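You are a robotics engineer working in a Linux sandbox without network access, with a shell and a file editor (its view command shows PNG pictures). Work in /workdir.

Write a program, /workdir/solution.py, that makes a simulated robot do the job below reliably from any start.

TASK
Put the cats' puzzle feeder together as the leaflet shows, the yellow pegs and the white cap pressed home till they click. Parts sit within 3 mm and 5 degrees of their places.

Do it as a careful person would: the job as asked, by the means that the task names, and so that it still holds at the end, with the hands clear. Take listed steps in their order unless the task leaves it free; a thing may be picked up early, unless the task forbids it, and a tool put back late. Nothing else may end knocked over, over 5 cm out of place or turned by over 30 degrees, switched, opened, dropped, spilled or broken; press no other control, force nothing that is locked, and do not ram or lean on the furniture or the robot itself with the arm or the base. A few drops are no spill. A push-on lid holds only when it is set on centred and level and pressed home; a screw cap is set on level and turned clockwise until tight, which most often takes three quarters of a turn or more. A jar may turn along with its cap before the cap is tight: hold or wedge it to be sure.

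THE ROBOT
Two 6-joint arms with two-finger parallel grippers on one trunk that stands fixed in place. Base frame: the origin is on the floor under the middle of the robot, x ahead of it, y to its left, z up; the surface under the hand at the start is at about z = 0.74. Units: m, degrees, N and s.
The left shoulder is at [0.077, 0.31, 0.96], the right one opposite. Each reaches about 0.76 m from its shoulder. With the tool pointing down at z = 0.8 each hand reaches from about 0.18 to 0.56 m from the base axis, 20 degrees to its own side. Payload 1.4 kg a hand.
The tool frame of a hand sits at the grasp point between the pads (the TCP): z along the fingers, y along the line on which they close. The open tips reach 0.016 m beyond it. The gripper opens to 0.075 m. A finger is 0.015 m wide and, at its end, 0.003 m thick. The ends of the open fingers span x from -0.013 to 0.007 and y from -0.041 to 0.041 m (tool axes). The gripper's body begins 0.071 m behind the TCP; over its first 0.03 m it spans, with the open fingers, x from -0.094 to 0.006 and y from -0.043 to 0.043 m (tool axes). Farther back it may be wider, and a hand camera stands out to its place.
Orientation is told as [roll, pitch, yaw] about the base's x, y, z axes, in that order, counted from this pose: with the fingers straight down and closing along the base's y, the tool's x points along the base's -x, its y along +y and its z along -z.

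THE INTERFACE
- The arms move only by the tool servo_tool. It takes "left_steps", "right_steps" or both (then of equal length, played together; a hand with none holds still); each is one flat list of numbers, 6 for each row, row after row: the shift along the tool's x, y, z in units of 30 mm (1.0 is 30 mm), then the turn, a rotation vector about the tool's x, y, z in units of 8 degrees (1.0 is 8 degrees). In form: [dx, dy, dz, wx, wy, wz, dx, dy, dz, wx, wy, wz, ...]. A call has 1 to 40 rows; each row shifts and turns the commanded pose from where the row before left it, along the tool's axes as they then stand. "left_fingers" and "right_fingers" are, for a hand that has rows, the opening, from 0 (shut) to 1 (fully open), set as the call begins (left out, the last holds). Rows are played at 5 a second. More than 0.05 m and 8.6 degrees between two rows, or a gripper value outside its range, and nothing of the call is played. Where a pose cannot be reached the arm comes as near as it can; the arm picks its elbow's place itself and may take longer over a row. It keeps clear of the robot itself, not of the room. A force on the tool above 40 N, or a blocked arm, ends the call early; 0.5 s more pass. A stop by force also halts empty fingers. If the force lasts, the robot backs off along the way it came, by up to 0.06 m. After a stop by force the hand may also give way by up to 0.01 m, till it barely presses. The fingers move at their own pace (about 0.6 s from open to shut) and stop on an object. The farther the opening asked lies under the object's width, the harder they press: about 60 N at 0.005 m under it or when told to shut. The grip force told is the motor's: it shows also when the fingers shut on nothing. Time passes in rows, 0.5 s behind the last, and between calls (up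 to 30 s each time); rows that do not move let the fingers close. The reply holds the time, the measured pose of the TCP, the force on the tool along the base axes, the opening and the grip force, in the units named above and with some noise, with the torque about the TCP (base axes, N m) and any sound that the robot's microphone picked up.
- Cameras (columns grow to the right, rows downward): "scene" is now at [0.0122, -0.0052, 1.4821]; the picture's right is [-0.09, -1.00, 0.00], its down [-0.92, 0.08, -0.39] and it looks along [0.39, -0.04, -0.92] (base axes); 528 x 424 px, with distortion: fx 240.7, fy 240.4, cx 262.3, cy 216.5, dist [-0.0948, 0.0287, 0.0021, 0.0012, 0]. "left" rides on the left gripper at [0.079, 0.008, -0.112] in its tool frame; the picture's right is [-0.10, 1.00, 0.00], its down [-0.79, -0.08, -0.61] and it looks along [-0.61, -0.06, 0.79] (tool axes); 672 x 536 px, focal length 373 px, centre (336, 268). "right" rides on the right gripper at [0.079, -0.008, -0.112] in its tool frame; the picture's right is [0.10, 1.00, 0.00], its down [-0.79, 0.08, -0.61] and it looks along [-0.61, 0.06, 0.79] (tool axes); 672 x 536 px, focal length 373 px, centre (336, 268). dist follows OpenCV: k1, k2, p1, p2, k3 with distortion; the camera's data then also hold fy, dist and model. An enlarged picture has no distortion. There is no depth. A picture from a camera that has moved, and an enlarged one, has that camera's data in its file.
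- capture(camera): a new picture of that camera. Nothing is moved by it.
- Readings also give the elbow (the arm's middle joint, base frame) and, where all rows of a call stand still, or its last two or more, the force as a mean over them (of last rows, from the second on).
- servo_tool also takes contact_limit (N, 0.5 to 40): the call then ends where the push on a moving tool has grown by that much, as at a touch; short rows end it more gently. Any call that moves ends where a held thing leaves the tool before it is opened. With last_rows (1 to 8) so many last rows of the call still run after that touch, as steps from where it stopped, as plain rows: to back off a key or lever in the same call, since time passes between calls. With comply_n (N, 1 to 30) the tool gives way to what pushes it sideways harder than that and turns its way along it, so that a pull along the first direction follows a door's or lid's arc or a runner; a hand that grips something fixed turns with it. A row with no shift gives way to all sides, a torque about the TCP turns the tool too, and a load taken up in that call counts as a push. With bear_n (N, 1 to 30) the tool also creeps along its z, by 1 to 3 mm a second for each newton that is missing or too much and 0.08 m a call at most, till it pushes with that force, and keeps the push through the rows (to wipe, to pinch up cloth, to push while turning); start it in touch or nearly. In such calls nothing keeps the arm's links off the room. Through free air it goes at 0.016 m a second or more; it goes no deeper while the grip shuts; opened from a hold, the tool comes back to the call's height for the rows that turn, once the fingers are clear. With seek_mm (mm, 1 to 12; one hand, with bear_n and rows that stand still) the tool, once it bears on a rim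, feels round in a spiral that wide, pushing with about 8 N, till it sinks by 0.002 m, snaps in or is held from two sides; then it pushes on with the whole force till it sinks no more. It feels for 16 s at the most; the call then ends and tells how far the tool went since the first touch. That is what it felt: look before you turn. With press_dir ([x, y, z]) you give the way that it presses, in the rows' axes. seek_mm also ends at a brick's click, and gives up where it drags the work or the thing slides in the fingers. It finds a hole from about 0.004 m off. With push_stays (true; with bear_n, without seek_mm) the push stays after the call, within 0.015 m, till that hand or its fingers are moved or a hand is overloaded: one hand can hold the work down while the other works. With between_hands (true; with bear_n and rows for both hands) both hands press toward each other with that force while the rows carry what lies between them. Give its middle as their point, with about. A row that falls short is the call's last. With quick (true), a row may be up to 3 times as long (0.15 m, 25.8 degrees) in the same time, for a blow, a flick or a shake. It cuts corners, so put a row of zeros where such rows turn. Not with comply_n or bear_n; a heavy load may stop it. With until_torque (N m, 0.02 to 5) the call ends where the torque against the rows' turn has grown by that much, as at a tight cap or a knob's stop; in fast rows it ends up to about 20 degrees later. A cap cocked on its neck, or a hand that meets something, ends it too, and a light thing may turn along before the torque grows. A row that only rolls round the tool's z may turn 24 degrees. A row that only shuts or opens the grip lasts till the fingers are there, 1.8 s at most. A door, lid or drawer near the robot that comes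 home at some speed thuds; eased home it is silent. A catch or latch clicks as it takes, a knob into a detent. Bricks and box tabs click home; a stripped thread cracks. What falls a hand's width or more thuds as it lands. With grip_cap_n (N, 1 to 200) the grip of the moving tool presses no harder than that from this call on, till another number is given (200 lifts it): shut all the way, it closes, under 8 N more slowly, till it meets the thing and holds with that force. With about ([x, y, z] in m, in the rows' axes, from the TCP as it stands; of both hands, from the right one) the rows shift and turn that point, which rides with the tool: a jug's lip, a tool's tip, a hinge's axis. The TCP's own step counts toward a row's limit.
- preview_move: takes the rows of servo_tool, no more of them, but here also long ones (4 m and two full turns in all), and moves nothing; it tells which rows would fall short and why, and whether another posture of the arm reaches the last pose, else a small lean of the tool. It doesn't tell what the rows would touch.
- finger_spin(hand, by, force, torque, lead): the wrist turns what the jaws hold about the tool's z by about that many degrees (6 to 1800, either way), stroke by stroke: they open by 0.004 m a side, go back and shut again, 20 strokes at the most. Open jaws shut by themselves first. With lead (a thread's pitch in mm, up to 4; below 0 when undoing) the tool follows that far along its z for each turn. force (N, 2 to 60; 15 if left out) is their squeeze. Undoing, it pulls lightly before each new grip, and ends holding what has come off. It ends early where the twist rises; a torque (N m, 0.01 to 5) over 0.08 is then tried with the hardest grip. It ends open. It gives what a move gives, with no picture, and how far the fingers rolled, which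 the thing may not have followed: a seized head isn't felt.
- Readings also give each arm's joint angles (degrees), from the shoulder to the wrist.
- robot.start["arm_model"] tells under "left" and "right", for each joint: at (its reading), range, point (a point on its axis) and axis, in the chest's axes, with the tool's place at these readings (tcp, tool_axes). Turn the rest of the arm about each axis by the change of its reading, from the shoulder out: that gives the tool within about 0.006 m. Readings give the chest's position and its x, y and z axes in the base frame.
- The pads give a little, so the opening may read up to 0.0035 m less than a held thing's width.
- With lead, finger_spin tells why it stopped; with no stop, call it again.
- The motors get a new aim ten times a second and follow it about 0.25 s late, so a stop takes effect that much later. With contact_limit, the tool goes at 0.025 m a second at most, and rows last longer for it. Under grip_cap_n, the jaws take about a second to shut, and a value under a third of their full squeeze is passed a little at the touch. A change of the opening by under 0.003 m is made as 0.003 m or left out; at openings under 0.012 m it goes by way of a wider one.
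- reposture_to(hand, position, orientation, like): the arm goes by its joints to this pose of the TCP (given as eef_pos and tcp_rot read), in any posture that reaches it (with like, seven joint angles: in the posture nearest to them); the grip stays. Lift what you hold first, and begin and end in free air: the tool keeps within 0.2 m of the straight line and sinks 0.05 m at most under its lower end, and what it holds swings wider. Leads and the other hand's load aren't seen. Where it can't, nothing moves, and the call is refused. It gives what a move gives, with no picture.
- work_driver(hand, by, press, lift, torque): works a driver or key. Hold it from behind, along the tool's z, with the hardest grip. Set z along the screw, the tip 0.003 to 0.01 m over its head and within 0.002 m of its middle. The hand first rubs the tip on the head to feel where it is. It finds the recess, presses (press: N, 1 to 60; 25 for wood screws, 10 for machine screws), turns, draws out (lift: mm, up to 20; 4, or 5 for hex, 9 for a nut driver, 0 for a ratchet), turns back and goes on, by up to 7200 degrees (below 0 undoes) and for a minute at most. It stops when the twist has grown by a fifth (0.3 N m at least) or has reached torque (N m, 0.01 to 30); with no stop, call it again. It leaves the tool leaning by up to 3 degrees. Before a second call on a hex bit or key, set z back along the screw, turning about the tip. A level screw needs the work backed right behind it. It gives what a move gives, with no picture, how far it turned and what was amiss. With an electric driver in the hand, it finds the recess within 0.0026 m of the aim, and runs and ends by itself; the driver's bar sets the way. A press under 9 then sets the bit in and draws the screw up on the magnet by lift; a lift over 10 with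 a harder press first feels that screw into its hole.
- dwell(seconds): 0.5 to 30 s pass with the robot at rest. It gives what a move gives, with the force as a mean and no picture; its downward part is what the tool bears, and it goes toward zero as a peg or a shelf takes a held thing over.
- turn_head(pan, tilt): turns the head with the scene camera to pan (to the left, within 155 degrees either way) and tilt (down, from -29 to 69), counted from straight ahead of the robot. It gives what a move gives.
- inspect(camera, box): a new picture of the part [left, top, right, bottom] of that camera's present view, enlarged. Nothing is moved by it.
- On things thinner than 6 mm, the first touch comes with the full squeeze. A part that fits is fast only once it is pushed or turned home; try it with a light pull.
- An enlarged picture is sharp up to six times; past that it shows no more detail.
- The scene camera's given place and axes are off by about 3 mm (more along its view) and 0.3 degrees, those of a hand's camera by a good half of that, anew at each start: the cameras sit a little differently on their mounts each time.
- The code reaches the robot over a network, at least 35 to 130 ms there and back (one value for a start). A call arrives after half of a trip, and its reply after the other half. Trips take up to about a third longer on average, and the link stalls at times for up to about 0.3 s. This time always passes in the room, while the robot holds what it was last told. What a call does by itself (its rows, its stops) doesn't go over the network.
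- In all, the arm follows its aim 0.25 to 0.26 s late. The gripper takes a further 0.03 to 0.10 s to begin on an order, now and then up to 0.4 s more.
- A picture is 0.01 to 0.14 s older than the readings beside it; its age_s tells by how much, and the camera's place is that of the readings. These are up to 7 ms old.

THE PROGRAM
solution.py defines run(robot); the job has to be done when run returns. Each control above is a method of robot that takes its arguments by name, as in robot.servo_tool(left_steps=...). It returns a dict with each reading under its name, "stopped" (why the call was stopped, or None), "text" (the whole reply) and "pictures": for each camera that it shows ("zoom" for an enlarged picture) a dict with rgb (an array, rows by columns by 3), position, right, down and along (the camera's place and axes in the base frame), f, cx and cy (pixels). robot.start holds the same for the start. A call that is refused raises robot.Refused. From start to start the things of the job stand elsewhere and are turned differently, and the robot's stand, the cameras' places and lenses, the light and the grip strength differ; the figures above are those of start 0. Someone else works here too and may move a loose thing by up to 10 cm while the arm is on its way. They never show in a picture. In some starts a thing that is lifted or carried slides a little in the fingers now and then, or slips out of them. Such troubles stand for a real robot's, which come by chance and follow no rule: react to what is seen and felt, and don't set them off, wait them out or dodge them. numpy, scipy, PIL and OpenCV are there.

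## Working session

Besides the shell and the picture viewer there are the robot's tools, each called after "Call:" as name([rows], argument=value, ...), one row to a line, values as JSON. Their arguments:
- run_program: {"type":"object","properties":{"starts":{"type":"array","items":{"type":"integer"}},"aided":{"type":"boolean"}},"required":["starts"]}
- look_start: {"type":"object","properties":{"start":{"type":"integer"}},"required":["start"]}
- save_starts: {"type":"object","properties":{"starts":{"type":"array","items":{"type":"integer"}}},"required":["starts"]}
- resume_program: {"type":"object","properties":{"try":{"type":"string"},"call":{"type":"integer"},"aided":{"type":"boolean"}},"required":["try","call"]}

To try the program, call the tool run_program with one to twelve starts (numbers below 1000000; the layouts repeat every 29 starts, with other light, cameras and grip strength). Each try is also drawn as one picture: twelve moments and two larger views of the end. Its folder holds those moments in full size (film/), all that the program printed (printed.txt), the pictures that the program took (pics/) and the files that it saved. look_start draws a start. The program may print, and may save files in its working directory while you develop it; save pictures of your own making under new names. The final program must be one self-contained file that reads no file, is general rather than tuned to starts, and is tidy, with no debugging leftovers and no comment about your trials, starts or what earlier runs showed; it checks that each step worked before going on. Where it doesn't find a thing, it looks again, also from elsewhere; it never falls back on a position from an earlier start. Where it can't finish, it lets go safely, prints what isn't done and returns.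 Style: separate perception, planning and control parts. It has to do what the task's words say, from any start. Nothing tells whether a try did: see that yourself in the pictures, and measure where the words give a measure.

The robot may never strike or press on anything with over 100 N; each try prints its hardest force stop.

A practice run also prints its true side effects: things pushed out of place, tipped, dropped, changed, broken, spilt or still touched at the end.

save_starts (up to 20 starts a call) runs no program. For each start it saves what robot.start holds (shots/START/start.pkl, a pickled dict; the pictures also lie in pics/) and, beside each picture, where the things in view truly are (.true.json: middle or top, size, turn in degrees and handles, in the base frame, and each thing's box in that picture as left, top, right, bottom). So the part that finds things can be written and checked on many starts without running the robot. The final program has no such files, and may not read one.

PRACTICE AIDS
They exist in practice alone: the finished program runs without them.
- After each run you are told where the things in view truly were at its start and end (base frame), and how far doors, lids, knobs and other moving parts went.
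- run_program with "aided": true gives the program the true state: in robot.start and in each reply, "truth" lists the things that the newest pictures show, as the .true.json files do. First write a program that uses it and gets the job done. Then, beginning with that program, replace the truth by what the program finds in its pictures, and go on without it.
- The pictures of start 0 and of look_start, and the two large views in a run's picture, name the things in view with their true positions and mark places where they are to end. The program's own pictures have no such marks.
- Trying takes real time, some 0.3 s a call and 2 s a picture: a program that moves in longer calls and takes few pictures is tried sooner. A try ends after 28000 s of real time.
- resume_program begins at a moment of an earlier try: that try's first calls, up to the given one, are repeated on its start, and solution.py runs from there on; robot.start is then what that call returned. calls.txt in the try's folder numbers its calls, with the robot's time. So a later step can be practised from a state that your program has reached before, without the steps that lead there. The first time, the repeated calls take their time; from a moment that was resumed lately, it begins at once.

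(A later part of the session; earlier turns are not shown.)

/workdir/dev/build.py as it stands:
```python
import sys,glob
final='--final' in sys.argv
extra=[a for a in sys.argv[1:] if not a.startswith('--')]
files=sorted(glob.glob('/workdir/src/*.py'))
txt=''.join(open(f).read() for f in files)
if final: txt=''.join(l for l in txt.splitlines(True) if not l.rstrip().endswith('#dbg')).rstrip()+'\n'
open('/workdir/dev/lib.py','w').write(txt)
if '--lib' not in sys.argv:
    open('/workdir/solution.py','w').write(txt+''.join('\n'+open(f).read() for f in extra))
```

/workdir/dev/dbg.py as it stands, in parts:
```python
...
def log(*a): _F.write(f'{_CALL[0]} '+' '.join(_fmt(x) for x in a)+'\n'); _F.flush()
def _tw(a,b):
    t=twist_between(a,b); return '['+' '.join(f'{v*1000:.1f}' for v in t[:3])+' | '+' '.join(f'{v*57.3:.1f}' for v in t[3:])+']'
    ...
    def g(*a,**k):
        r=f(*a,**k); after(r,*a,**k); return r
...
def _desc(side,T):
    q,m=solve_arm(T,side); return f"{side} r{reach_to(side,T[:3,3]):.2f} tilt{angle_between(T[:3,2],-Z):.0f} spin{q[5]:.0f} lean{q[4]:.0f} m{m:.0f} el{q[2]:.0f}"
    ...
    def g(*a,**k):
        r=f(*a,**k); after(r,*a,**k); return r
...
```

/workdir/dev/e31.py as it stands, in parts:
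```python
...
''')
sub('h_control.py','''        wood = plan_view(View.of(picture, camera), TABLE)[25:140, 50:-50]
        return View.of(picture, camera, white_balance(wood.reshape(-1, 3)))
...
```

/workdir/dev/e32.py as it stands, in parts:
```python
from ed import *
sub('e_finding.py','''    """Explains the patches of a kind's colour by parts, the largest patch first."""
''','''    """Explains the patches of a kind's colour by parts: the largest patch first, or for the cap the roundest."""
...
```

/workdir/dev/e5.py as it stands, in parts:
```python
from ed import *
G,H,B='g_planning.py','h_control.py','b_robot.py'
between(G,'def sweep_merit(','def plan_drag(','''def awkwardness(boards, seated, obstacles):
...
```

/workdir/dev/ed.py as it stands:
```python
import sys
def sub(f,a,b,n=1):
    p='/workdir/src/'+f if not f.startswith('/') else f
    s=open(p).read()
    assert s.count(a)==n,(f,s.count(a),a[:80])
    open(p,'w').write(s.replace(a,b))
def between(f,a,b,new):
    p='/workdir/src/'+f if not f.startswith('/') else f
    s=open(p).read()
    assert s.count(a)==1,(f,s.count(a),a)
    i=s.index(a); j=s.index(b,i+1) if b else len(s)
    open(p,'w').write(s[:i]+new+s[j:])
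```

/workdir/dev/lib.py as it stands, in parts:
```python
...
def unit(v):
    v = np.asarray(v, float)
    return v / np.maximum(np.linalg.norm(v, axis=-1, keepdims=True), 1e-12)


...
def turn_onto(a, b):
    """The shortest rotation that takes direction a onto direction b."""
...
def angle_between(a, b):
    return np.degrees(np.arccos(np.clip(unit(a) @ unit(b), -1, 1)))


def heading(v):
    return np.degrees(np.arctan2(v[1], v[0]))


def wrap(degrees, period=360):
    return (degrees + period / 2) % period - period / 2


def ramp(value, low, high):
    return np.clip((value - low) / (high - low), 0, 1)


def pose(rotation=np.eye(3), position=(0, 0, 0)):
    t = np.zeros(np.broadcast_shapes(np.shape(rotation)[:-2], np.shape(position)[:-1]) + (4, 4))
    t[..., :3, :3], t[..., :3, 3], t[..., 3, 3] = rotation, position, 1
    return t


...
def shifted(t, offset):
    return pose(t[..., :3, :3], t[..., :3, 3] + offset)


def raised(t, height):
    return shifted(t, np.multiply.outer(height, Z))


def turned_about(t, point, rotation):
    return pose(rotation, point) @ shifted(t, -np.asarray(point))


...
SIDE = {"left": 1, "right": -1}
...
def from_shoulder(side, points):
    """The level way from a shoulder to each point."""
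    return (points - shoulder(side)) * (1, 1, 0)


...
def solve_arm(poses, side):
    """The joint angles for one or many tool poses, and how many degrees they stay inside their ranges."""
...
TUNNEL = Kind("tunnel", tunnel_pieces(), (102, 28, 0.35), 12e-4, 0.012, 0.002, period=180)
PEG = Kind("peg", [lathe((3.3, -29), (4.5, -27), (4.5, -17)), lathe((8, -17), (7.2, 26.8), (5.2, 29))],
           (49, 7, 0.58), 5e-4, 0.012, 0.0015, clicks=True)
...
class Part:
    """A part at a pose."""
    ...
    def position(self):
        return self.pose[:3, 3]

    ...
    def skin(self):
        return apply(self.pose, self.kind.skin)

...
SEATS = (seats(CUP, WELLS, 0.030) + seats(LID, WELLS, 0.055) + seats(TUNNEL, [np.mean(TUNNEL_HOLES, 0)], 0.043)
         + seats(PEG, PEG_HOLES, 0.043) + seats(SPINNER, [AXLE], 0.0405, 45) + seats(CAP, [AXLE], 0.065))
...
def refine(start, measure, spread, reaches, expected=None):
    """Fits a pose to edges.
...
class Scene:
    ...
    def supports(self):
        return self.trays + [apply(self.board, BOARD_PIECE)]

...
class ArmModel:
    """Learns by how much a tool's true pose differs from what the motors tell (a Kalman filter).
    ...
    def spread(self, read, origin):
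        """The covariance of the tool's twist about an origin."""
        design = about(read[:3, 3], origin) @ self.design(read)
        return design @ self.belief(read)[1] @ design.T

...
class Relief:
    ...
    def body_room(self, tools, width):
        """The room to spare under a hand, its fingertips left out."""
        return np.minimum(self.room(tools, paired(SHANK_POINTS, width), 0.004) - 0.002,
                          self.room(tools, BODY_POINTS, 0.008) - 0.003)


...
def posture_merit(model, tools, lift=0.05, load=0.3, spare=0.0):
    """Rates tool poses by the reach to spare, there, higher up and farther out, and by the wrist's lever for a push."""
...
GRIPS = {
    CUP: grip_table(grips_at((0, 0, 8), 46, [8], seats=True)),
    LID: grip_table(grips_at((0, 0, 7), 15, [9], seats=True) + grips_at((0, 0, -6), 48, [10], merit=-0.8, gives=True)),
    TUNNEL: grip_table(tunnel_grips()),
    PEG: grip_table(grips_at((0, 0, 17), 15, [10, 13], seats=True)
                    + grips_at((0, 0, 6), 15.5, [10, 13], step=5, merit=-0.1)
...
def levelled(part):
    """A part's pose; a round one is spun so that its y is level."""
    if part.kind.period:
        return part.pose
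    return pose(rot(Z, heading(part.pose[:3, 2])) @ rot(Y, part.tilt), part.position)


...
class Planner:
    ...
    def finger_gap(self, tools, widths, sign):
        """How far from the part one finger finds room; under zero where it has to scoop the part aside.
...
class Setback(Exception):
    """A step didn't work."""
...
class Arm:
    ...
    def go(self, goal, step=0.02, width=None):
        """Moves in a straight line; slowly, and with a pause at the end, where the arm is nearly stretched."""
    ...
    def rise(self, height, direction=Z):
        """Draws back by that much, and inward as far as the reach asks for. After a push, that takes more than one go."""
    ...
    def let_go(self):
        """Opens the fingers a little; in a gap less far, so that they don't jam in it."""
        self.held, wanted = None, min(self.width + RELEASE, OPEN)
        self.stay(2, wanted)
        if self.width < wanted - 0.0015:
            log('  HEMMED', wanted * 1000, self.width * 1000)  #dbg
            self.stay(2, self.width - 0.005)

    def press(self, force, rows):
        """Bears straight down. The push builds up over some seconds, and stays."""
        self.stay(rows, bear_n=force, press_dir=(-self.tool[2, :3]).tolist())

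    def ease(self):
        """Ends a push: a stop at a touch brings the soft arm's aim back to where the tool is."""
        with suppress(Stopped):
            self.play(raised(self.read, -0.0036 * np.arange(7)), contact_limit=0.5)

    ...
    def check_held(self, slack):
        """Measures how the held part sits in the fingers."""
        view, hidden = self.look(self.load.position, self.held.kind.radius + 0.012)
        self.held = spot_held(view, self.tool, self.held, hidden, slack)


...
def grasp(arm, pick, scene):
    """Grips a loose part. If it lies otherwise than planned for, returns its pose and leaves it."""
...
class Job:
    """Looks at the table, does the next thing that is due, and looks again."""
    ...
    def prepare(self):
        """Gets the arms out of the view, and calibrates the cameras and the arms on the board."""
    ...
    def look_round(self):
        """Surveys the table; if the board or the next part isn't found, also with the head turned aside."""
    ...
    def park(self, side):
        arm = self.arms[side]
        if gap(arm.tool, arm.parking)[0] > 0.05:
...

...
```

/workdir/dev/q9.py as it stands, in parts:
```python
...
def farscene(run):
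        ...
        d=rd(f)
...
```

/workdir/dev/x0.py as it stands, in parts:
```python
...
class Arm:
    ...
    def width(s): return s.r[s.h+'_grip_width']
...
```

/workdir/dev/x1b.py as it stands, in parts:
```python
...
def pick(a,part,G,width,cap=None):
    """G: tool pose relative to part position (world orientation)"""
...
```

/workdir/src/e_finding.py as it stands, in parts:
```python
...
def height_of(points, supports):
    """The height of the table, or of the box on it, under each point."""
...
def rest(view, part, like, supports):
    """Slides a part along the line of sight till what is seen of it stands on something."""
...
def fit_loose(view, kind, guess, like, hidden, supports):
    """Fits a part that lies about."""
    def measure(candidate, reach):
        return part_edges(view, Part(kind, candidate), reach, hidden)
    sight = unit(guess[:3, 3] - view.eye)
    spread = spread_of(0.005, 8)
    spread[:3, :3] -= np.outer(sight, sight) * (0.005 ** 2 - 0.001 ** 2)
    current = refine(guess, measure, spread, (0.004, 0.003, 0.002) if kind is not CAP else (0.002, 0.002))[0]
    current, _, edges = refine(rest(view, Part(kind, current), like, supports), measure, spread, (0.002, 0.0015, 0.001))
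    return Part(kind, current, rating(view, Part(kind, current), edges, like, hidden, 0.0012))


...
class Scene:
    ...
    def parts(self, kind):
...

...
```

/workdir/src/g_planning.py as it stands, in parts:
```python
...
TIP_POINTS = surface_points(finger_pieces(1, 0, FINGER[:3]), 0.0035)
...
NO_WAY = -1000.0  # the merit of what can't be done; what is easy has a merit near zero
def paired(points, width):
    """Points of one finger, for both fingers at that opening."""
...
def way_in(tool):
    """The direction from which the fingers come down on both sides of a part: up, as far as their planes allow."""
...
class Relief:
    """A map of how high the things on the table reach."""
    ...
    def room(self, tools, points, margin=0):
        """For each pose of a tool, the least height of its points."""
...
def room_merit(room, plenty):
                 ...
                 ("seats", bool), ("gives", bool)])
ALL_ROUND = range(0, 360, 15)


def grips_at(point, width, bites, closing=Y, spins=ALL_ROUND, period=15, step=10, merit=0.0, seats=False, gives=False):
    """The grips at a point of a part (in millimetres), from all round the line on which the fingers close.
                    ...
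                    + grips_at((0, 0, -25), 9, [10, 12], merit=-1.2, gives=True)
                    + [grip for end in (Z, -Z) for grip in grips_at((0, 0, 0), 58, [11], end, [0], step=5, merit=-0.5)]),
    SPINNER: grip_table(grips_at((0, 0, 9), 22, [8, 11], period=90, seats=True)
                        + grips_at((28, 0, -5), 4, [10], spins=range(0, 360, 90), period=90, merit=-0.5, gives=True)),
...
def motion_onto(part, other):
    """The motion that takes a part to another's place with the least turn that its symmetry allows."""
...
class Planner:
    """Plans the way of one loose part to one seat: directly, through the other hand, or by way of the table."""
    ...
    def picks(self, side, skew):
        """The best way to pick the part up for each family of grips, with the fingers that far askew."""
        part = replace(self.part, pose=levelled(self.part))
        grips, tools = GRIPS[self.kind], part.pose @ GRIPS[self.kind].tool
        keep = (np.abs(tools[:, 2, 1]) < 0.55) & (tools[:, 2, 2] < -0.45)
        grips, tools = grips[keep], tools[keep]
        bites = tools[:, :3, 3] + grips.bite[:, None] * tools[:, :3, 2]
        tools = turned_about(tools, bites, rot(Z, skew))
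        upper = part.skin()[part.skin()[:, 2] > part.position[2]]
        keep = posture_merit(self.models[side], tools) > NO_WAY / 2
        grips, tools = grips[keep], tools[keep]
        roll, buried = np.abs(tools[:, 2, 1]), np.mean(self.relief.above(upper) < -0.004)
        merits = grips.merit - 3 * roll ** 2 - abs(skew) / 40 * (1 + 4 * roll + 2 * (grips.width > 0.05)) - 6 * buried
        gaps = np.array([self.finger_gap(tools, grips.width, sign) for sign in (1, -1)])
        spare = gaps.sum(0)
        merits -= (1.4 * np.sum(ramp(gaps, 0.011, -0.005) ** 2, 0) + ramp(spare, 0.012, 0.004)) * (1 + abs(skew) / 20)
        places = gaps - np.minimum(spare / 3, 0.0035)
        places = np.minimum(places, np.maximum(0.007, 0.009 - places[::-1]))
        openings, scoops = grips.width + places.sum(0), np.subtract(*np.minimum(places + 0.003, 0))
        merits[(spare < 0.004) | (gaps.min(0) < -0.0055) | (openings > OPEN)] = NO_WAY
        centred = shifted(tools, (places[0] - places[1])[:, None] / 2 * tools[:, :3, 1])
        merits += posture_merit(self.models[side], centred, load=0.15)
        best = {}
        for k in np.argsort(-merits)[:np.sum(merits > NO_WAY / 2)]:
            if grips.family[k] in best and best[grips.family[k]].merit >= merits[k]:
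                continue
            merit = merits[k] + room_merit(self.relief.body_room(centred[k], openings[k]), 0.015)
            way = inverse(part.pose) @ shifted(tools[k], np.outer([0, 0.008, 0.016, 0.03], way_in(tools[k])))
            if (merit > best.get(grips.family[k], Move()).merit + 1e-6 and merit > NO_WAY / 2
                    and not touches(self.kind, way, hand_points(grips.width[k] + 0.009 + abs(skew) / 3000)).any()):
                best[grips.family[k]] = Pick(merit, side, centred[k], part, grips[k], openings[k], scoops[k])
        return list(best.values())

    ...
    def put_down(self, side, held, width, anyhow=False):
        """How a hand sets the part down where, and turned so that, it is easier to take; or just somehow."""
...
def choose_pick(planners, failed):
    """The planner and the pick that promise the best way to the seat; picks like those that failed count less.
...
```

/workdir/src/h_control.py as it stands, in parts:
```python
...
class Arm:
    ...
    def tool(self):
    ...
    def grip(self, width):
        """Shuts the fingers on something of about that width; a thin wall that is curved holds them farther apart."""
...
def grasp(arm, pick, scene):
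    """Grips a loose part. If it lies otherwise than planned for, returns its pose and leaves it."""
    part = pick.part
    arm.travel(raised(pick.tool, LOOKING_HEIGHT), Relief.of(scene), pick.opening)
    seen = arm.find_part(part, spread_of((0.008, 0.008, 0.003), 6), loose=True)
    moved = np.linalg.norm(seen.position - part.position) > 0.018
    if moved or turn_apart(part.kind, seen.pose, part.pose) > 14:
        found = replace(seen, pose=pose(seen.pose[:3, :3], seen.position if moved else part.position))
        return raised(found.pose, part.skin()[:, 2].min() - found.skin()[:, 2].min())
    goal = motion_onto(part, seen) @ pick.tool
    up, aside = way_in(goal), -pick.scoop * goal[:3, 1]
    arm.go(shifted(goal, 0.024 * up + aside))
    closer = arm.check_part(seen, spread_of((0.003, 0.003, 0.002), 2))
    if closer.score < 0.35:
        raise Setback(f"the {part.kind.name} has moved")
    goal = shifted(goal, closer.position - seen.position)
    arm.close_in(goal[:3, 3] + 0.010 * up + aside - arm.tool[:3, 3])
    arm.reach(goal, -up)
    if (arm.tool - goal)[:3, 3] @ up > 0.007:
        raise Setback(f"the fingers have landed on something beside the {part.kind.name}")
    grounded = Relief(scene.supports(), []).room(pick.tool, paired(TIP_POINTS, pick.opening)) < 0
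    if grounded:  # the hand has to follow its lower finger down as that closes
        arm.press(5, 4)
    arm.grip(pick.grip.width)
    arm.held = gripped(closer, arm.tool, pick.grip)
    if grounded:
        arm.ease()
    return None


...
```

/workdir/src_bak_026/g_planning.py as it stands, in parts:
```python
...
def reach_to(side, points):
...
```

```bash
cd /workdir && grep -n -A14 "PICK tunnel" runs/027_start21/log.txt | cut -c1-190 | head -40; for r in 026_start10 027_start15 027_start25; do echo $r; grep -E "SURVEY.*seated (7|8|9|10) |PICK peg|SETBACK" runs/$r/log.txt | cut -c1-150 | sed 's/real.*seated/seated/' | tail -22 | head -16; done; cat dev/y5.py
```

```text
232:387 PICK tunnel [669.8 -567.0 767.4] t 38.14 merit -2.31 right r0.64 tilt42 spin15 lean14 m11 el45 (25, -21, 2, -9, 0, 0, 10, 80, 0) w3+14 scoop0
233-390   part tunnel [3.2 1.6 3.0] turn 3.52 score 0.93
234-391     go r [-3.0 1.0 -12.2 | 0.6 1.1 0.6] w 16.70
235-392   check tunnel [1.2 -0.3 0.6] turn 0.71 score 0.89
236-393     go r [2.6 -1.0 10.3 | -0.4 -0.9 0.1] w 16.70
237-394     go r [0.8 -0.2 2.2 | -0.1 -0.1 -0.1] w 16.70
238-394   reached r [0.8 -0.2 0.2 | 0.0 0.1 0.6] along -0.16
239-395   grip 5.10
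240-396     go r [-3.9 0.7 -11.5 | 0.5 0.9 -0.3] w 4.80
241-397     ! ['stopped in row 2 (right hand): the held thing left the tool; the commanded pose is now the measured one'] stopped in row 2 (right hand): the held thing left the tool; the com
242-397 SETBACK the tunnel slipped out
243-398   let go z 101.71
244-408 SURVEY real 829 cpu 126 sim 515 [364.7 -36.7] -9.81 seated 6 loose 7 trays 4
245-408 SETBACK no tunnel can be reached
246-416 SURVEY real 846 cpu 132 sim 515 [364.7 -36.7] -9.80 seated 6 loose 7 trays 4
026_start10
822 SURVEY seated 10 loose 2 trays 4
832 SURVEY seated 10 loose 2 trays 4
862 SETBACK no peg is to be seen
872 SURVEY seated 10 loose 2 trays 4
882 SURVEY seated 10 loose 2 trays 4
892 SURVEY seated 10 loose 2 trays 4
922 SETBACK no peg is to be seen
932 SURVEY seated 10 loose 2 trays 4
942 SURVEY seated 10 loose 2 trays 4
952 SURVEY seated 10 loose 2 trays 4
982 SETBACK no peg is to be seen
992 SURVEY seated 10 loose 2 trays 4
1002 SURVEY seated 10 loose 2 trays 4
1012 SURVEY seated 10 loose 2 trays 4
1042 SETBACK no peg is to be seen
1052 SURVEY seated 10 loose 2 trays 4
027_start15
844 SETBACK no peg can be reached
852 SURVEY seated 10 loose 3 trays 4
852 SETBACK no peg can be reached
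860 SURVEY seated 10 loose 3 trays 4
860 SETBACK no peg can be reached
868 SURVEY seated 10 loose 3 trays 4
868 SETBACK no peg can be reached
876 SURVEY seated 10 loose 3 trays 4
876 SETBACK no peg can be reached
884 SURVEY seated 10 loose 3 trays 4
884 SETBACK no peg can be reached
892 SURVEY seated 10 loose 3 trays 4
892 SETBACK no peg can be reached
900 SURVEY seated 10 loose 3 trays 4
900 SETBACK no peg can be reached
908 SURVEY seated 10 loose 3 trays 4
027_start25
859 SURVEY seated 10 loose 2 trays 4
869 SURVEY seated 10 loose 2 trays 4
899 SETBACK no peg is to be seen
909 SURVEY seated 10 loose 2 trays 4
919 SURVEY seated 10 loose 2 trays 4
929 SURVEY seated 10 loose 2 trays 4
959 SETBACK no peg is to be seen
969 SURVEY seated 10 loose 2 trays 4
979 SURVEY seated 10 loose 2 trays 4
989 SURVEY seated 10 loose 2 trays 4
1019 SETBACK no peg is to be seen
1029 SURVEY seated 10 loose 2 trays 4
1039 SURVEY seated 10 loose 2 trays 4
1049 SURVEY seated 10 loose 2 trays 4
1079 SETBACK no peg is to be seen
1089 SURVEY seated 10 loose 2 trays 4
def run(robot):
    np.set_printoptions(precision=1,suppress=True,linewidth=200)
    side='right'
    def rd(r):
        roll,pitch,yaw=r[side+'_tcp_rot']; return pose(rot(Z, yaw) @ rot(Y, pitch) @ rot(X, roll) @ DOWN, r[side + "_eef_pos"])
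    def series(n=10):
        out=[];g0=None
        for i in range(n):
            p=robot.capture(camera=side)['pictures'][side]
            g=np.float32(cv2.cvtColor(p['rgb'],cv2.COLOR_RGB2GRAY))[0:220]
            if g0 is None: g0=g; z0=p['position'][2]
            (dx,dy),_=cv2.phaseCorrelate(g0,g,cv2.createHanningWindow(g.shape[::-1],cv2.CV_32F))
            out.append(f"{(p['position'][2]-z0)*1000:.0f}/{dx:.0f},{dy:.0f}")
            t=time.process_time()
            while time.process_time()-t<.05: pass
        print('   ',' '.join(out))
    r=robot.dwell(seconds=.5)
    def step(v,n=1):
        global r_
        T=rd(r); q=robot.servo_tool(**{side+'_steps':[*(T[:3,:3].T@np.array(v)/30/n),0,0,0]*n})
        print(v,rd(q)[:3,3]*1000,q[side+'_joint angles'],q['time'],[l[:90] for l in q['text'].split('\n') if not l.startswith(('left','right','chest','head','time'))]); return q
    step((0,0,25),2)
    for k in range(4):
        step((0,0,-25),2); series()
        step((-6,0,25),2)
    print(robot.dwell(seconds=.5)['time'])
```

```bash
cd /workdir/dev && cat > e33.py <<'E'
from ed import *
sub('g_planning.py','''                    + [grip for end in (Z, -Z) for grip in grips_at((0, 0, 0), 58, [11], end, [0], step=5, merit=-0.5)]),
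''','''                    + [grip for z in (-9, 6, 17) for grip in grips_at((0, 0, z), 15.5, [14.5], spins=STEEP, merit=-0.2)]
                    + [grip for end in (Z, -Z) for grip in grips_at((0, 0, 0), 58, [11], end, [0], step=5, merit=-0.5)
                       + grips_at((0, 0, 0), 58, [13], end, [0], step=2, merit=-0.7)]),
''')
sub('g_planning.py','''ALL_ROUND = range(0, 360, 15)
''','''ALL_ROUND = range(0, 360, 15)
STEEP = [spin + roll for spin in (0, 180) for roll in (-40, -35, -30, 30, 35, 40)]  # to reach far across a lying peg
''')
sub('g_planning.py','(np.abs(tools[:, 2, 1]) < 0.55) & (tools[:, 2, 2] < -0.45)','(np.abs(tools[:, 2, 1]) < (0.66 if self.kind is PEG else 0.55)) & (tools[:, 2, 2] < -0.45)')
sub('g_planning.py','''        openings, scoops = grips''','''        if self.kind is PEG and part.tilt > 45:  # if a lower finger touches first, the peg rolls away under the upper one
            lower = np.outer((1, -1), tools[:, 2, 1]) < -0.35
            places = np.select([lower, lower[::-1]], [np.clip(gaps - 0.001, 0.0035, 0.006), np.minimum(places, 0.003)], places)
            merits[np.any(lower & (gaps < 0), 0)] = NO_WAY
        openings, scoops = grips''')
sub('h_control.py','''    goal = motion_onto(part, seen) @ pick.tool
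    up, aside = way_in(goal), -pick.scoop * goal[:3, 1]
''','''    goal = motion_onto(part, seen) @ pick.tool
    up, aside = way_in(goal), -pick.scoop * goal[:3, 1]
    sunk = -Relief(scene.supports(), []).room(pick.tool, paired(TIP_POINTS, pick.opening))
    grounded = sunk > -0.003 * abs(goal[2, 1])  # the hand has to follow its lower finger down as that closes
    goal = shifted(goal, max(sunk, 0) / up[2] * up)
''')
sub('h_control.py','''    grounded = Relief(scene.supports(), []).room(pick.tool, paired(TIP_POINTS, pick.opening)) < 0
    if grounded:  # the hand has to follow its lower finger down as that closes
''','''    if grounded:
''')
E
python3 e33.py && cd .. && python3 dev/build.py dev/dbg.py && cd dev && cat > q10.py <<'E'
from q9 import *
import time
def desc(side,T):
    q,m=solve_arm(T,side); return f"{side} tilt{angle_between(T[:3,2],-Z):.0f} roll{np.degrees(np.arcsin(T[2,1])):.0f} spin{q[5]:.0f} lean{q[4]:.0f} el{q[2]:.0f}"
for run in ('026_start10','027_start15','027_start25'):
    sc,far=farscene(run); models={h:ArmModel(h) for h in SIDE}; pl=Planner(sc,far,SEATS[7],models); print(run)
    t=time.time(); ps=sorted([p for s in (0,-18,18) for p in pl.picks('right',s)],key=lambda p:-p.merit)
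    for p in [p for p in ps if p.grip.width<.05][:4]+[p for p in ps if p.grip.width>.05][:2]: print('  ',round(p.merit,2),desc(p.side,p.tool),p.grip.family,f'w{p.grip.width*1000:.0f}+{(p.opening-p.grip.width)*1000:.0f}',round(angle_between(p.tool[:3,1],(p.part.pose@p.grip.tool)[:3,1])))
    p=choose_pick([pl],[])[1]; print('  chosen',p.merit,p and p.grip.family,time.time()-t)
E
python3 q10.py
```

```text
026_start10
   -1.87 right tilt40 roll30 spin-81 lean-23 el41 (0, 0, 17, 0, 9, 0, 14.5, -60, 0) w16+6 0
   -1.97 right tilt47 roll30 spin-83 lean-35 el40 (0, 0, 17, 0, 9, 0, 14.5, -50, 0) w16+6 0
   -2.05 right tilt40 roll30 spin-81 lean-23 el41 (0, 0, 17, 0, 9, 0, 13, -60, 0) w15+6 0
   -2.05 right tilt31 roll-30 spin96 lean-5 el38 (0, 0, 17, 0, 9, 0, 14.5, 80, 0) w16+6 0
  chosen -1.8692060994293518 (0, 0, 17, 0, 9, 0, 14.5, -60, 0) 2.6772146224975586
027_start15
  chosen -6.7301674083601934 (0, 0, -25, 0, 9, 0, 12, 130, 0) 0.778968334197998
027_start25
   -2.97 right tilt35 roll-35 spin78 lean-3 el32 (0, 0, 17, 0, 9, 0, 14.5, 90, 10) w16+9 0
   -4.0 right tilt38 roll-30 spin65 lean9 el34 (0, 0, 17, 0, 9, 0, 13, 110, 0) w15+9 16
   -4.35 right tilt35 roll35 spin-80 lean2 el33 (0, 0, 17, 0, 9, 0, 14.5, -80, 10) w16+9 15
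   -4.63 right tilt38 roll-35 spin64 lean-4 el31 (0, 0, 17, 0, 9, 0, 14.5, 100, 10) w16+9 15
  chosen -2.966848597856102 (0, 0, 17, 0, 9, 0, 14.5, 90, 10) 1.1825730800628662
```

```bash
cd /workdir/dev && cat > q11.py <<'E'
from q9 import *
def desc(side,T):
    q,m=solve_arm(T,side); return f"{side} tilt{angle_between(T[:3,2],-Z):.0f} roll{np.degrees(np.arcsin(T[2,1])):.0f} spin{q[5]:.0f} lean{q[4]:.0f} el{q[2]:.0f}"
for run in ('026_start10','027_start15','027_start25'):
    sc,far=farscene(run); models={h:ArmModel(h) for h in SIDE}; pl=Planner(sc,far,SEATS[7],models); print(run,far.tilt)
    part=replace(far,pose=levelled(far)); g=GRIPS[PEG]; T=part.pose@g.tool
    k=(np.abs(T[:,2,1])<.66)&(T[:,2,2]<-.45); g,T=g[k],T[k]; pm=posture_merit(models['right'],T); k=pm>-500; g,T,pm=g[k],T[k],pm[k]
    gaps=np.array([pl.finger_gap(T,g.width,s) for s in(1,-1)])
    for sel in (g.width>.05,g.bite>.014):
        idx=np.where(sel)[0]; idx=idx[np.argsort(-T[idx,2,2]*-1)] if sel is not None else idx
        if len(idx) and g.width[idx[0]]<.05: idx=idx[np.argsort(-pm[idx]+3*T[idx,2,1]**2)]
        for i in idx[:5]: print('  ',desc('right',T[i]),g.family[i],pm[i].round(2),gaps[:,i]*1000,(pl.relief.body_room(T[i],g.width[i]+.01)*1000).round(1))
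E
python3 q11.py
```

```text
026_start10 88.36905366373719
   right tilt44 roll2 spin12 lean13 el37 (0, 0, 0, 0, 0, 9, 13, 134, 0) -0.84 [18. 18.] -1.8
   right tilt45 roll2 spin11 lean13 el39 (0, 0, 0, 0, 0, 9, 11, 135, 0) -0.7 [18. 18.] -5.9
   right tilt46 roll2 spin11 lean14 el44 (0, 0, 0, 0, 0, 9, 13, 136, 0) -0.54 [18. 18.] -7.2
   right tilt48 roll2 spin11 lean14 el49 (0, 0, 0, 0, 0, 9, 13, 138, 0) -0.53 [18. 18.] -12.6
   right tilt50 roll2 spin10 lean14 el53 (0, 0, 0, 0, 0, 9, 11, 140, 0) -0.58 [18. 18.] -19.3
   right tilt40 roll30 spin-81 lean-23 el41 (0, 0, 17, 0, 9, 0, 14.5, -60, 0) -0.7 [18.  2.] 14.7
   right tilt40 roll30 spin-80 lean-22 el40 (0, 0, 6, 0, 9, 0, 14.5, -60, 0) -0.78 [18.  2.] 3.7
   right tilt47 roll30 spin-83 lean-35 el40 (0, 0, 17, 0, 9, 0, 14.5, -50, 0) -0.81 [18.  2.] 11.6
   right tilt47 roll30 spin-82 lean-34 el39 (0, 0, 6, 0, 9, 0, 14.5, -50, 0) -0.85 [18. -6.] 8.4
   right tilt39 roll35 spin-77 lean-9 el47 (0, 0, -9, 0, 9, 0, 14.5, -70, 10) -0.63 [18.  2.] -2.5
027_start15 93.44556634640935
   right tilt50 roll3 spin-1 lean4 el34 (0, 0, 0, 0, 0, -9, 11, 140, 0) -1.26 [18. -6.] -34.7
   right tilt50 roll3 spin-1 lean4 el36 (0, 0, 0, 0, 0, -9, 13, 140, 0) -1.1 [18. 18.] -33.4
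   right tilt52 roll3 spin-1 lean4 el42 (0, 0, 0, 0, 0, -9, 13, 142, 0) -0.75 [18. 18.] -38.8
   right tilt54 roll3 spin-1 lean4 el47 (0, 0, 0, 0, 0, -9, 13, 144, 0) -0.71 [18. 18.] -44.2
   right tilt55 roll3 spin-1 lean4 el48 (0, 0, 0, 0, 0, -9, 11, 145, 0) -0.73 [18. -6.] -48.1
   right tilt42 roll-40 spin88 lean13 el38 (0, 0, -9, 0, 9, 0, 14.5, -80, 10) -1.08 [ 8. 18.] -0.9
   right tilt42 roll-40 spin89 lean14 el37 (0, 0, 6, 0, 9, 0, 14.5, -80, 10) -1.13 [ 4. 18.] -7.6
   right tilt40 roll40 spin-90 lean-5 el37 (0, 0, -9, 0, 9, 0, 14.5, 100, 10) -1.18 [18.  6.] -3.0
   right tilt42 roll40 spin-91 lean-16 el37 (0, 0, 6, 0, 9, 0, 14.5, 110, 10) -1.18 [18.  4.] -3.1
   right tilt42 roll-40 spin90 lean15 el37 (0, 0, 17, 0, 9, 0, 14.5, -80, 10) -1.19 [-6. 18.] -5.2
027_start25 85.57941971649338
   right tilt42 roll4 spin-7 lean-0 el29 (0, 0, 0, 0, 0, 9, 13, 132, 0) -1.67 [18. -6.] 6.8
   right tilt44 roll4 spin-7 lean-1 el39 (0, 0, 0, 0, 0, 9, 13, 134, 0) -0.73 [18. -6.] 1.1
   right tilt45 roll4 spin-7 lean-1 el41 (0, 0, 0, 0, 0, 9, 11, 135, 0) -0.64 [18. -6.] -3.2
   right tilt46 roll4 spin-7 lean-1 el45 (0, 0, 0, 0, 0, 9, 13, 136, 0) -0.53 [18. -6.] -4.6
   right tilt48 roll4 spin-7 lean-1 el51 (0, 0, 0, 0, 0, 9, 13, 138, 0) -0.56 [18. -6.] -10.3
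   right tilt42 roll-35 spin85 lean22 el46 (0, 0, -9, 0, 9, 0, 14.5, 110, 10) -0.67 [-6. 18.] -8.9
   right tilt38 roll-35 spin83 lean10 el44 (0, 0, -9, 0, 9, 0, 14.5, 100, 10) -0.67 [-6. 18.] -6.6
   right tilt42 roll-35 spin84 lean21 el46 (0, 0, 6, 0, 9, 0, 14.5, 110, 10) -0.67 [ 4. 18.] -7.7
   right tilt42 roll-35 spin83 lean21 el45 (0, 0, 17, 0, 9, 0, 14.5, 110, 10) -0.68 [ 7. 18.] -0.7
   right tilt38 roll-35 spin81 lean9 el43 (0, 0, 6, 0, 9, 0, 14.5, 100, 10) -0.71 [ 5. 18.] -5.5
```

```bash
cd /workdir/dev && cat > e34.py <<'E'
from ed import *
sub('g_planning.py','''            merit = merits[k] + room_merit(self.relief.body_room(centred[k], openings[k]), 0.015)
''','''            room = self.relief.body_room(centred[k], openings[k])  # at need, its margins are given up
            merit = merits[k] + room_merit(room + 0.003, 0.018) - 1.2 * ramp(room, 0.001, -0.003)
''')
sub('e_finding.py','''    current, _, edges = refine(rest(view, Part(kind, current), like, supports), measure, spread, (0.002, 0.0015, 0.001))
''','''    lying = Part(kind, current)
    if kind is PEG and abs(lying.tilt - 90) < 9 and np.ptp(height_of(lying.skin(), supports)) == 0:  # nothing props it up
        current = turned_about(current, lying.position, turn_onto(current[:3, 2], unit(current[:3, 2] * (1, 1, 0))))
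        spread[3:5, 3:5] *= 0.01
    current, _, edges = refine(rest(view, Part(kind, current), like, supports), measure, spread, (0.002, 0.0015, 0.001))
''')
E
python3 e34.py && cat > bench2.py <<'E'

def _bench(robot):
    job=Job(robot); job.prepare(); arm=job.arms['right']
    def attempt(pick,back=True):
        tag=f"{pick.merit:.1f} {_desc('right',pick.tool)} roll{np.degrees(np.arcsin(pick.tool[2,1])):.0f} {pick.grip.family} +{(pick.opening-pick.grip.width)*1000:.0f} sc{pick.scoop*1000:.0f}"
        log('TRY',tag)
        try:
            o=grasp(arm,pick,job.scene)
            if o is not None: pick.part.pose=o; raise Setback('otherwise')
            at=arm.tool; b=arm.held.pose; arm.rise(.045); arm.check_held(1.5)
            log('RESULT ok',tag,'held',_tw(b,arm.held.pose),arm.held.score)
            if back:
                arm.go(raised(at,.006),.01); arm.press(2,3); arm.ease(); arm.let_go(); arm.rise(.05,way_in(arm.tool))
            return True
        except Setback as e:
            log('RESULT FAIL',tag,e); arm.held=None; arm.let_go(); arm.rise(.05,way_in(arm.tool))
    def far(): return max(job.scene.parts(PEG),key=lambda p:reach_to('right',p.position))
    for _ in range(6):
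        f=far() if reach_to('right',far().position)>.65 else None
        c=[p for p in job.scene.loose if p is not f and p.position[0]>.62 and p.position[1]<-.25 and (p.kind is PEG or (p.kind is TUNNEL and p.position[1]>-.52))]
        if not c: break
        pls=[Planner(job.scene,p,SEATS[6 if p.kind is TUNNEL else 7],job.models) for p in c]
        pl,pick=max([(pl,p) for pl in pls for s in (0,-18,18) for p in pl.picks('right',s)],key=lambda o:o[1].merit,default=(0,0))
        if pick and attempt(pick,False):
            job.scene.loose.remove(pl.part); put_down(arm,pl.put_down('right',arm.held,arm.width) or pl.put_down('right',arm.held,arm.width,True),pl.relief)
        job.park('right'); job.look_round()
    log('BENCH')
    for k in range(4):
        part=far(); log('PEG',part.position,'r',reach_to('right',part.position)*1000,'axis',wrap(heading(part.pose[:3,2])-heading(from_shoulder('right',part.position))),part.tilt)
        if reach_to('right',part.position)<.63: break
        pl=Planner(job.scene,part,SEATS[7],job.models)
        c=[p for s in (0,-18,18) for p in pl.picks('right',s)]
        if not c: break
        attempt(max(c,key=lambda p:p.merit+(3*(p.grip.width>.05) if k==2 else 0)))
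        job.park('right'); job.look_round()
_run=_bench
E
cd .. && python3 dev/build.py dev/dbg.py dev/bench2.py && cd dev && python3 q10.py
```

```text
026_start10
   -1.87 right tilt40 roll30 spin-81 lean-23 el41 (0, 0, 17, 0, 9, 0, 14.5, -60, 0) w16+6 0
   -1.96 right tilt47 roll30 spin-83 lean-35 el40 (0, 0, 17, 0, 9, 0, 14.5, -50, 0) w16+6 0
   -2.04 right tilt40 roll30 spin-81 lean-23 el41 (0, 0, 17, 0, 9, 0, 13, -60, 0) w15+6 0
   -2.05 right tilt31 roll-30 spin96 lean-5 el38 (0, 0, 17, 0, 9, 0, 14.5, 80, 0) w16+6 0
   -2.85 right tilt44 roll2 spin12 lean13 el37 (0, 0, 0, 0, 0, 9, 13, 134, 0) w58+14 0
   -3.8 right tilt42 roll2 spin-4 lean-1 el35 (0, 0, 0, 0, 0, 9, 13, 132, 0) w58+14 18
  chosen -1.8692060994293518 (0, 0, 17, 0, 9, 0, 14.5, -60, 0) 2.9582254886627197
027_start15
   -3.48 right tilt40 roll-40 spin86 lean1 el35 (0, 0, -9, 0, 9, 0, 14.5, -90, 10) w16+9 0
   -3.62 right tilt42 roll-40 spin88 lean13 el39 (0, 0, -9, 0, 9, 0, 14.5, -80, 10) w16+9 0
   -3.91 right tilt40 roll40 spin-88 lean-4 el35 (0, 0, 17, 0, 9, 0, 14.5, 100, 10) w16+6 0
   -3.92 right tilt40 roll-40 spin88 lean3 el34 (0, 0, 17, 0, 9, 0, 14.5, -90, 10) w16+6 0
  chosen -3.481707180990735 (0, 0, -9, 0, 9, 0, 14.5, -90, 10) 0.9436349868774414
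027_start25
   -2.81 right tilt35 roll-35 spin78 lean-3 el32 (0, 0, 17, 0, 9, 0, 14.5, 90, 10) w16+9 0
   -2.93 right tilt40 roll-40 spin78 lean-4 el48 (0, 0, 17, 0, 9, 0, 14.5, 90, 5) w16+8 0
   -2.99 right tilt42 roll-35 spin83 lean21 el46 (0, 0, 17, 0, 9, 0, 14.5, 110, 10) w16+9 0
   -3.08 right tilt37 roll35 spin-100 lean-21 el37 (0, 0, 6, 0, 9, 0, 14.5, -70, 10) w16+7 0
  chosen -2.8056682760133262 (0, 0, 17, 0, 9, 0, 14.5, 90, 10) 2.6821811199188232
```

Call:
run_program(starts=[10,15,25,1030], aided=true)

```text
start 10: the program ran to its end; ended at 198 s after 144 calls; force stops 0; side effects: none; picture: runs/031_start10/film.png
truly, at the start (base frame, m): puzzle board middle [0.481, -0.133, 0.773], turned 161.0 degrees; treat cup middle [0.474, 0.162, 0.764], turned -100.0 degrees; cup lid middle [0.35, 0.215, 0.754], turned -43.0 degrees; treat cup middle [0.58, 0.185, 0.764], turned -90.0 degrees; cup lid middle [0.539, 0.358, 0.754], turned -31.0 degrees; treat cup middle [0.663, 0.185, 0.764], turned -90.0 degrees; cup lid middle [0.574, 0.265, 0.76], turned -7.0 degrees; paw tunnel middle [0.705, -0.561, 0.768], turned -153.0 degrees; paddle spinner middle [0.565, -0.47, 0.76], turned -45.0 degrees; puzzle peg middle [0.416, -0.387, 0.747], turned -154.0 degrees; puzzle peg middle [0.691, -0.41, 0.753], turned 94.0 degrees; puzzle peg middle [0.644, -0.414, 0.765], turned -179.0 degrees; puzzle peg middle [0.722, -0.365, 0.747], turned 6.0 degrees; axle cap middle [0.417, -0.477, 0.749], turned -139.0 degrees; spinner board middle [0.58, -0.435, 0.75], turned -90.0 degrees; cup board middle [0.58, 0.225, 0.743], turned -90.0 degrees
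truly, at the end (base frame, m): puzzle board middle [0.481, -0.133, 0.773], turned 161.0 degrees; treat cup middle [0.474, 0.162, 0.764], turned -100.0 degrees; cup lid middle [0.35, 0.215, 0.754], turned -43.0 degrees; treat cup middle [0.58, 0.185, 0.764], turned -90.0 degrees; cup lid middle [0.539, 0.358, 0.754], turned -31.0 degrees; treat cup middle [0.663, 0.185, 0.764], turned -90.0 degrees; cup lid middle [0.574, 0.265, 0.76], turned -7.0 degrees; paw tunnel middle [0.705, -0.561, 0.768], turned -153.0 degrees; paddle spinner middle [0.563, -0.47, 0.76], turned -44.0 degrees; puzzle peg middle [0.416, -0.387, 0.747], turned -154.0 degrees; puzzle peg middle [0.295, 0.032, 0.748], turned 170.0 degrees; puzzle peg middle [0.311, 0.111, 0.748], turned -27.0 degrees; puzzle peg middle [0.798, -0.357, 0.748], turned -142.0 degrees; axle cap middle [0.417, -0.477, 0.749], turned -139.0 degrees

start 15: the program ran to its end; ended at 160 s after 108 calls; force stops 0; side effects: none; picture: runs/031_start15/film.png
truly, at the start (base frame, m): puzzle board middle [0.501, -0.063, 0.773], turned -150.0 degrees; treat cup middle [0.478, 0.17, 0.764], turned 100.0 degrees; cup lid middle [0.326, 0.282, 0.754], turned 180.0 degrees; treat cup middle [0.525, 0.364, 0.758], turned 84.0 degrees; cup lid middle [0.589, 0.223, 0.76], turned -87.0 degrees; treat cup middle [0.628, 0.362, 0.758], turned -110.0 degrees; cup lid middle [0.566, 0.289, 0.76], turned 8.0 degrees; paw tunnel middle [0.678, -0.423, 0.777], turned -49.0 degrees; paddle spinner middle [0.576, -0.483, 0.76], turned 102.0 degrees; puzzle peg middle [0.407, -0.353, 0.747], turned 165.0 degrees; puzzle peg middle [0.482, -0.531, 0.753], turned 13.0 degrees; puzzle peg middle [0.602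, -0.39, 0.777], turned 2.0 degrees; puzzle peg middle [0.725, -0.501, 0.748], turned -17.0 degrees; axle cap middle [0.37, -0.471, 0.749], turned 133.0 degrees; spinner board middle [0.573, -0.443, 0.75], turned -88.0 degrees
truly, at the end (base frame, m): puzzle board middle [0.501, -0.063, 0.773], turned -150.0 degrees; treat cup middle [0.478, 0.17, 0.764], turned 100.0 degrees; cup lid middle [0.326, 0.282, 0.754], turned 180.0 degrees; treat cup middle [0.525, 0.364, 0.758], turned 84.0 degrees; cup lid middle [0.589, 0.223, 0.76], turned -87.0 degrees; treat cup middle [0.628, 0.362, 0.758], turned -110.0 degrees; cup lid middle [0.566, 0.289, 0.76], turned 8.0 degrees; paw tunnel middle [0.322, 0.102, 0.767], turned 60.0 degrees; paddle spinner middle [0.561, -0.48, 0.76], turned 100.0 degrees; puzzle peg middle [0.407, -0.353, 0.747], turned 165.0 degrees; puzzle peg middle [0.466, -0.525, 0.753], turned 9.0 degrees; puzzle peg middle [0.59, -0.388, 0.777], turned 0.0 degrees; puzzle peg middle [0.814, -0.488, 0.748], turned -174.0 degrees; axle cap middle [0.37, -0.471, 0.749], turned 133.0 degrees

start 25: the program ran to its end; ended at 246 s after 173 calls; force stops 0; side effects: none; picture: runs/031_start25/film.png
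truly, at the start (base frame, m): puzzle board middle [0.493, 0.032, 0.773], turned 144.0 degrees; treat cup middle [0.36, 0.282, 0.758], turned 132.0 degrees; cup lid middle [0.372, 0.405, 0.754], turned 148.0 degrees; treat cup middle [0.516, 0.312, 0.764], turned 120.0 degrees; cup lid middle [0.545, 0.473, 0.754], turned 61.0 degrees; treat cup middle [0.663, 0.285, 0.764], turned -90.0 degrees; cup lid middle [0.624, 0.472, 0.754], turned 74.0 degrees; paw tunnel middle [0.66, -0.37, 0.777], turned -90.0 degrees; paddle spinner middle [0.55, -0.415, 0.76], turned -93.0 degrees; puzzle peg middle [0.397, -0.263, 0.747], turned 140.0 degrees; puzzle peg middle [0.724, -0.39, 0.748], turned -19.0 degrees; puzzle peg middle [0.678, -0.322, 0.754], turned -113.0 degrees; puzzle peg middle [0.483, -0.416, 0.753], turned 139.0 degrees; axle cap middle [0.485, -0.37, 0.755], turned 0.0 degrees; spinner board middle [0.58, -0.335, 0.75], turned -90.0 degrees; cup board middle [0.58, 0.325, 0.743], turned -90.0 degrees
truly, at the end (base frame, m): puzzle board middle [0.493, 0.032, 0.773], turned 144.0 degrees; treat cup middle [0.36, 0.282, 0.758], turned 132.0 degrees; cup lid middle [0.372, 0.405, 0.754], turned 148.0 degrees; treat cup middle [0.516, 0.312, 0.764], turned 120.0 degrees; cup lid middle [0.545, 0.473, 0.754], turned 61.0 degrees; treat cup middle [0.663, 0.285, 0.764], turned -90.0 degrees; cup lid middle [0.624, 0.472, 0.754], turned 74.0 degrees; paw tunnel middle [0.324, -0.124, 0.767], turned -45.0 degrees; paddle spinner middle [0.55, -0.415, 0.76], turned -93.0 degrees; puzzle peg middle [0.397, -0.263, 0.747], turned 140.0 degrees; puzzle peg middle [0.728, -0.483, 0.748], turned -23.0 degrees; puzzle peg middle [0.377, -0.421, 0.748], turned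 -122.0 degrees; puzzle peg middle [0.483, -0.417, 0.753], turned 141.0 degrees; axle cap middle [0.485, -0.37, 0.755], turned 0.0 degrees

start 1030: the program ran to its end; ended at 95 s after 70 calls; force stops 0; side effects: none; picture: runs/031_start1030/film.png
truly, at the start (base frame, m): puzzle board middle [0.501, -0.063, 0.773], turned -150.0 degrees; treat cup middle [0.478, 0.17, 0.764], turned 100.0 degrees; cup lid middle [0.326, 0.282, 0.754], turned 180.0 degrees; treat cup middle [0.525, 0.364, 0.758], turned 84.0 degrees; cup lid middle [0.589, 0.223, 0.76], turned -87.0 degrees; treat cup middle [0.628, 0.362, 0.758], turned -110.0 degrees; cup lid middle [0.566, 0.289, 0.76], turned 8.0 degrees; paddle spinner middle [0.576, -0.483, 0.76], turned 102.0 degrees; puzzle peg middle [0.407, -0.353, 0.747], turned 165.0 degrees; puzzle peg middle [0.482, -0.531, 0.753], turned 13.0 degrees; axle cap middle [0.37, -0.471, 0.749], turned 133.0 degrees; spinner board middle [0.573, -0.443, 0.75], turned -88.0 degrees; cup board middle [0.58, 0.225, 0.743], turned -90.0 degrees
truly, at the end (base frame, m): puzzle board middle [0.501, -0.063, 0.773], turned -150.0 degrees; treat cup middle [0.478, 0.17, 0.764], turned 100.0 degrees; cup lid middle [0.326, 0.282, 0.754], turned 180.0 degrees; treat cup middle [0.525, 0.364, 0.758], turned 84.0 degrees; cup lid middle [0.589, 0.223, 0.76], turned -87.0 degrees; treat cup middle [0.628, 0.362, 0.758], turned -110.0 degrees; cup lid middle [0.566, 0.289, 0.76], turned 8.0 degrees; paw tunnel middle [0.313, 0.084, 0.767], turned 63.0 degrees; paddle spinner middle [0.576, -0.483, 0.76], turned 102.0 degrees; puzzle peg middle [0.407, -0.353, 0.747], turned 165.0 degrees; puzzle peg middle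 [0.482, -0.531, 0.753], turned 13.0 degrees; puzzle peg middle [0.602, -0.39, 0.777], turned 2.0 degrees; puzzle peg middle [0.725, -0.501, 0.748], turned -17.0 degrees; axle cap middle [0.37, -0.471, 0.749], turned 133.0 degrees
```

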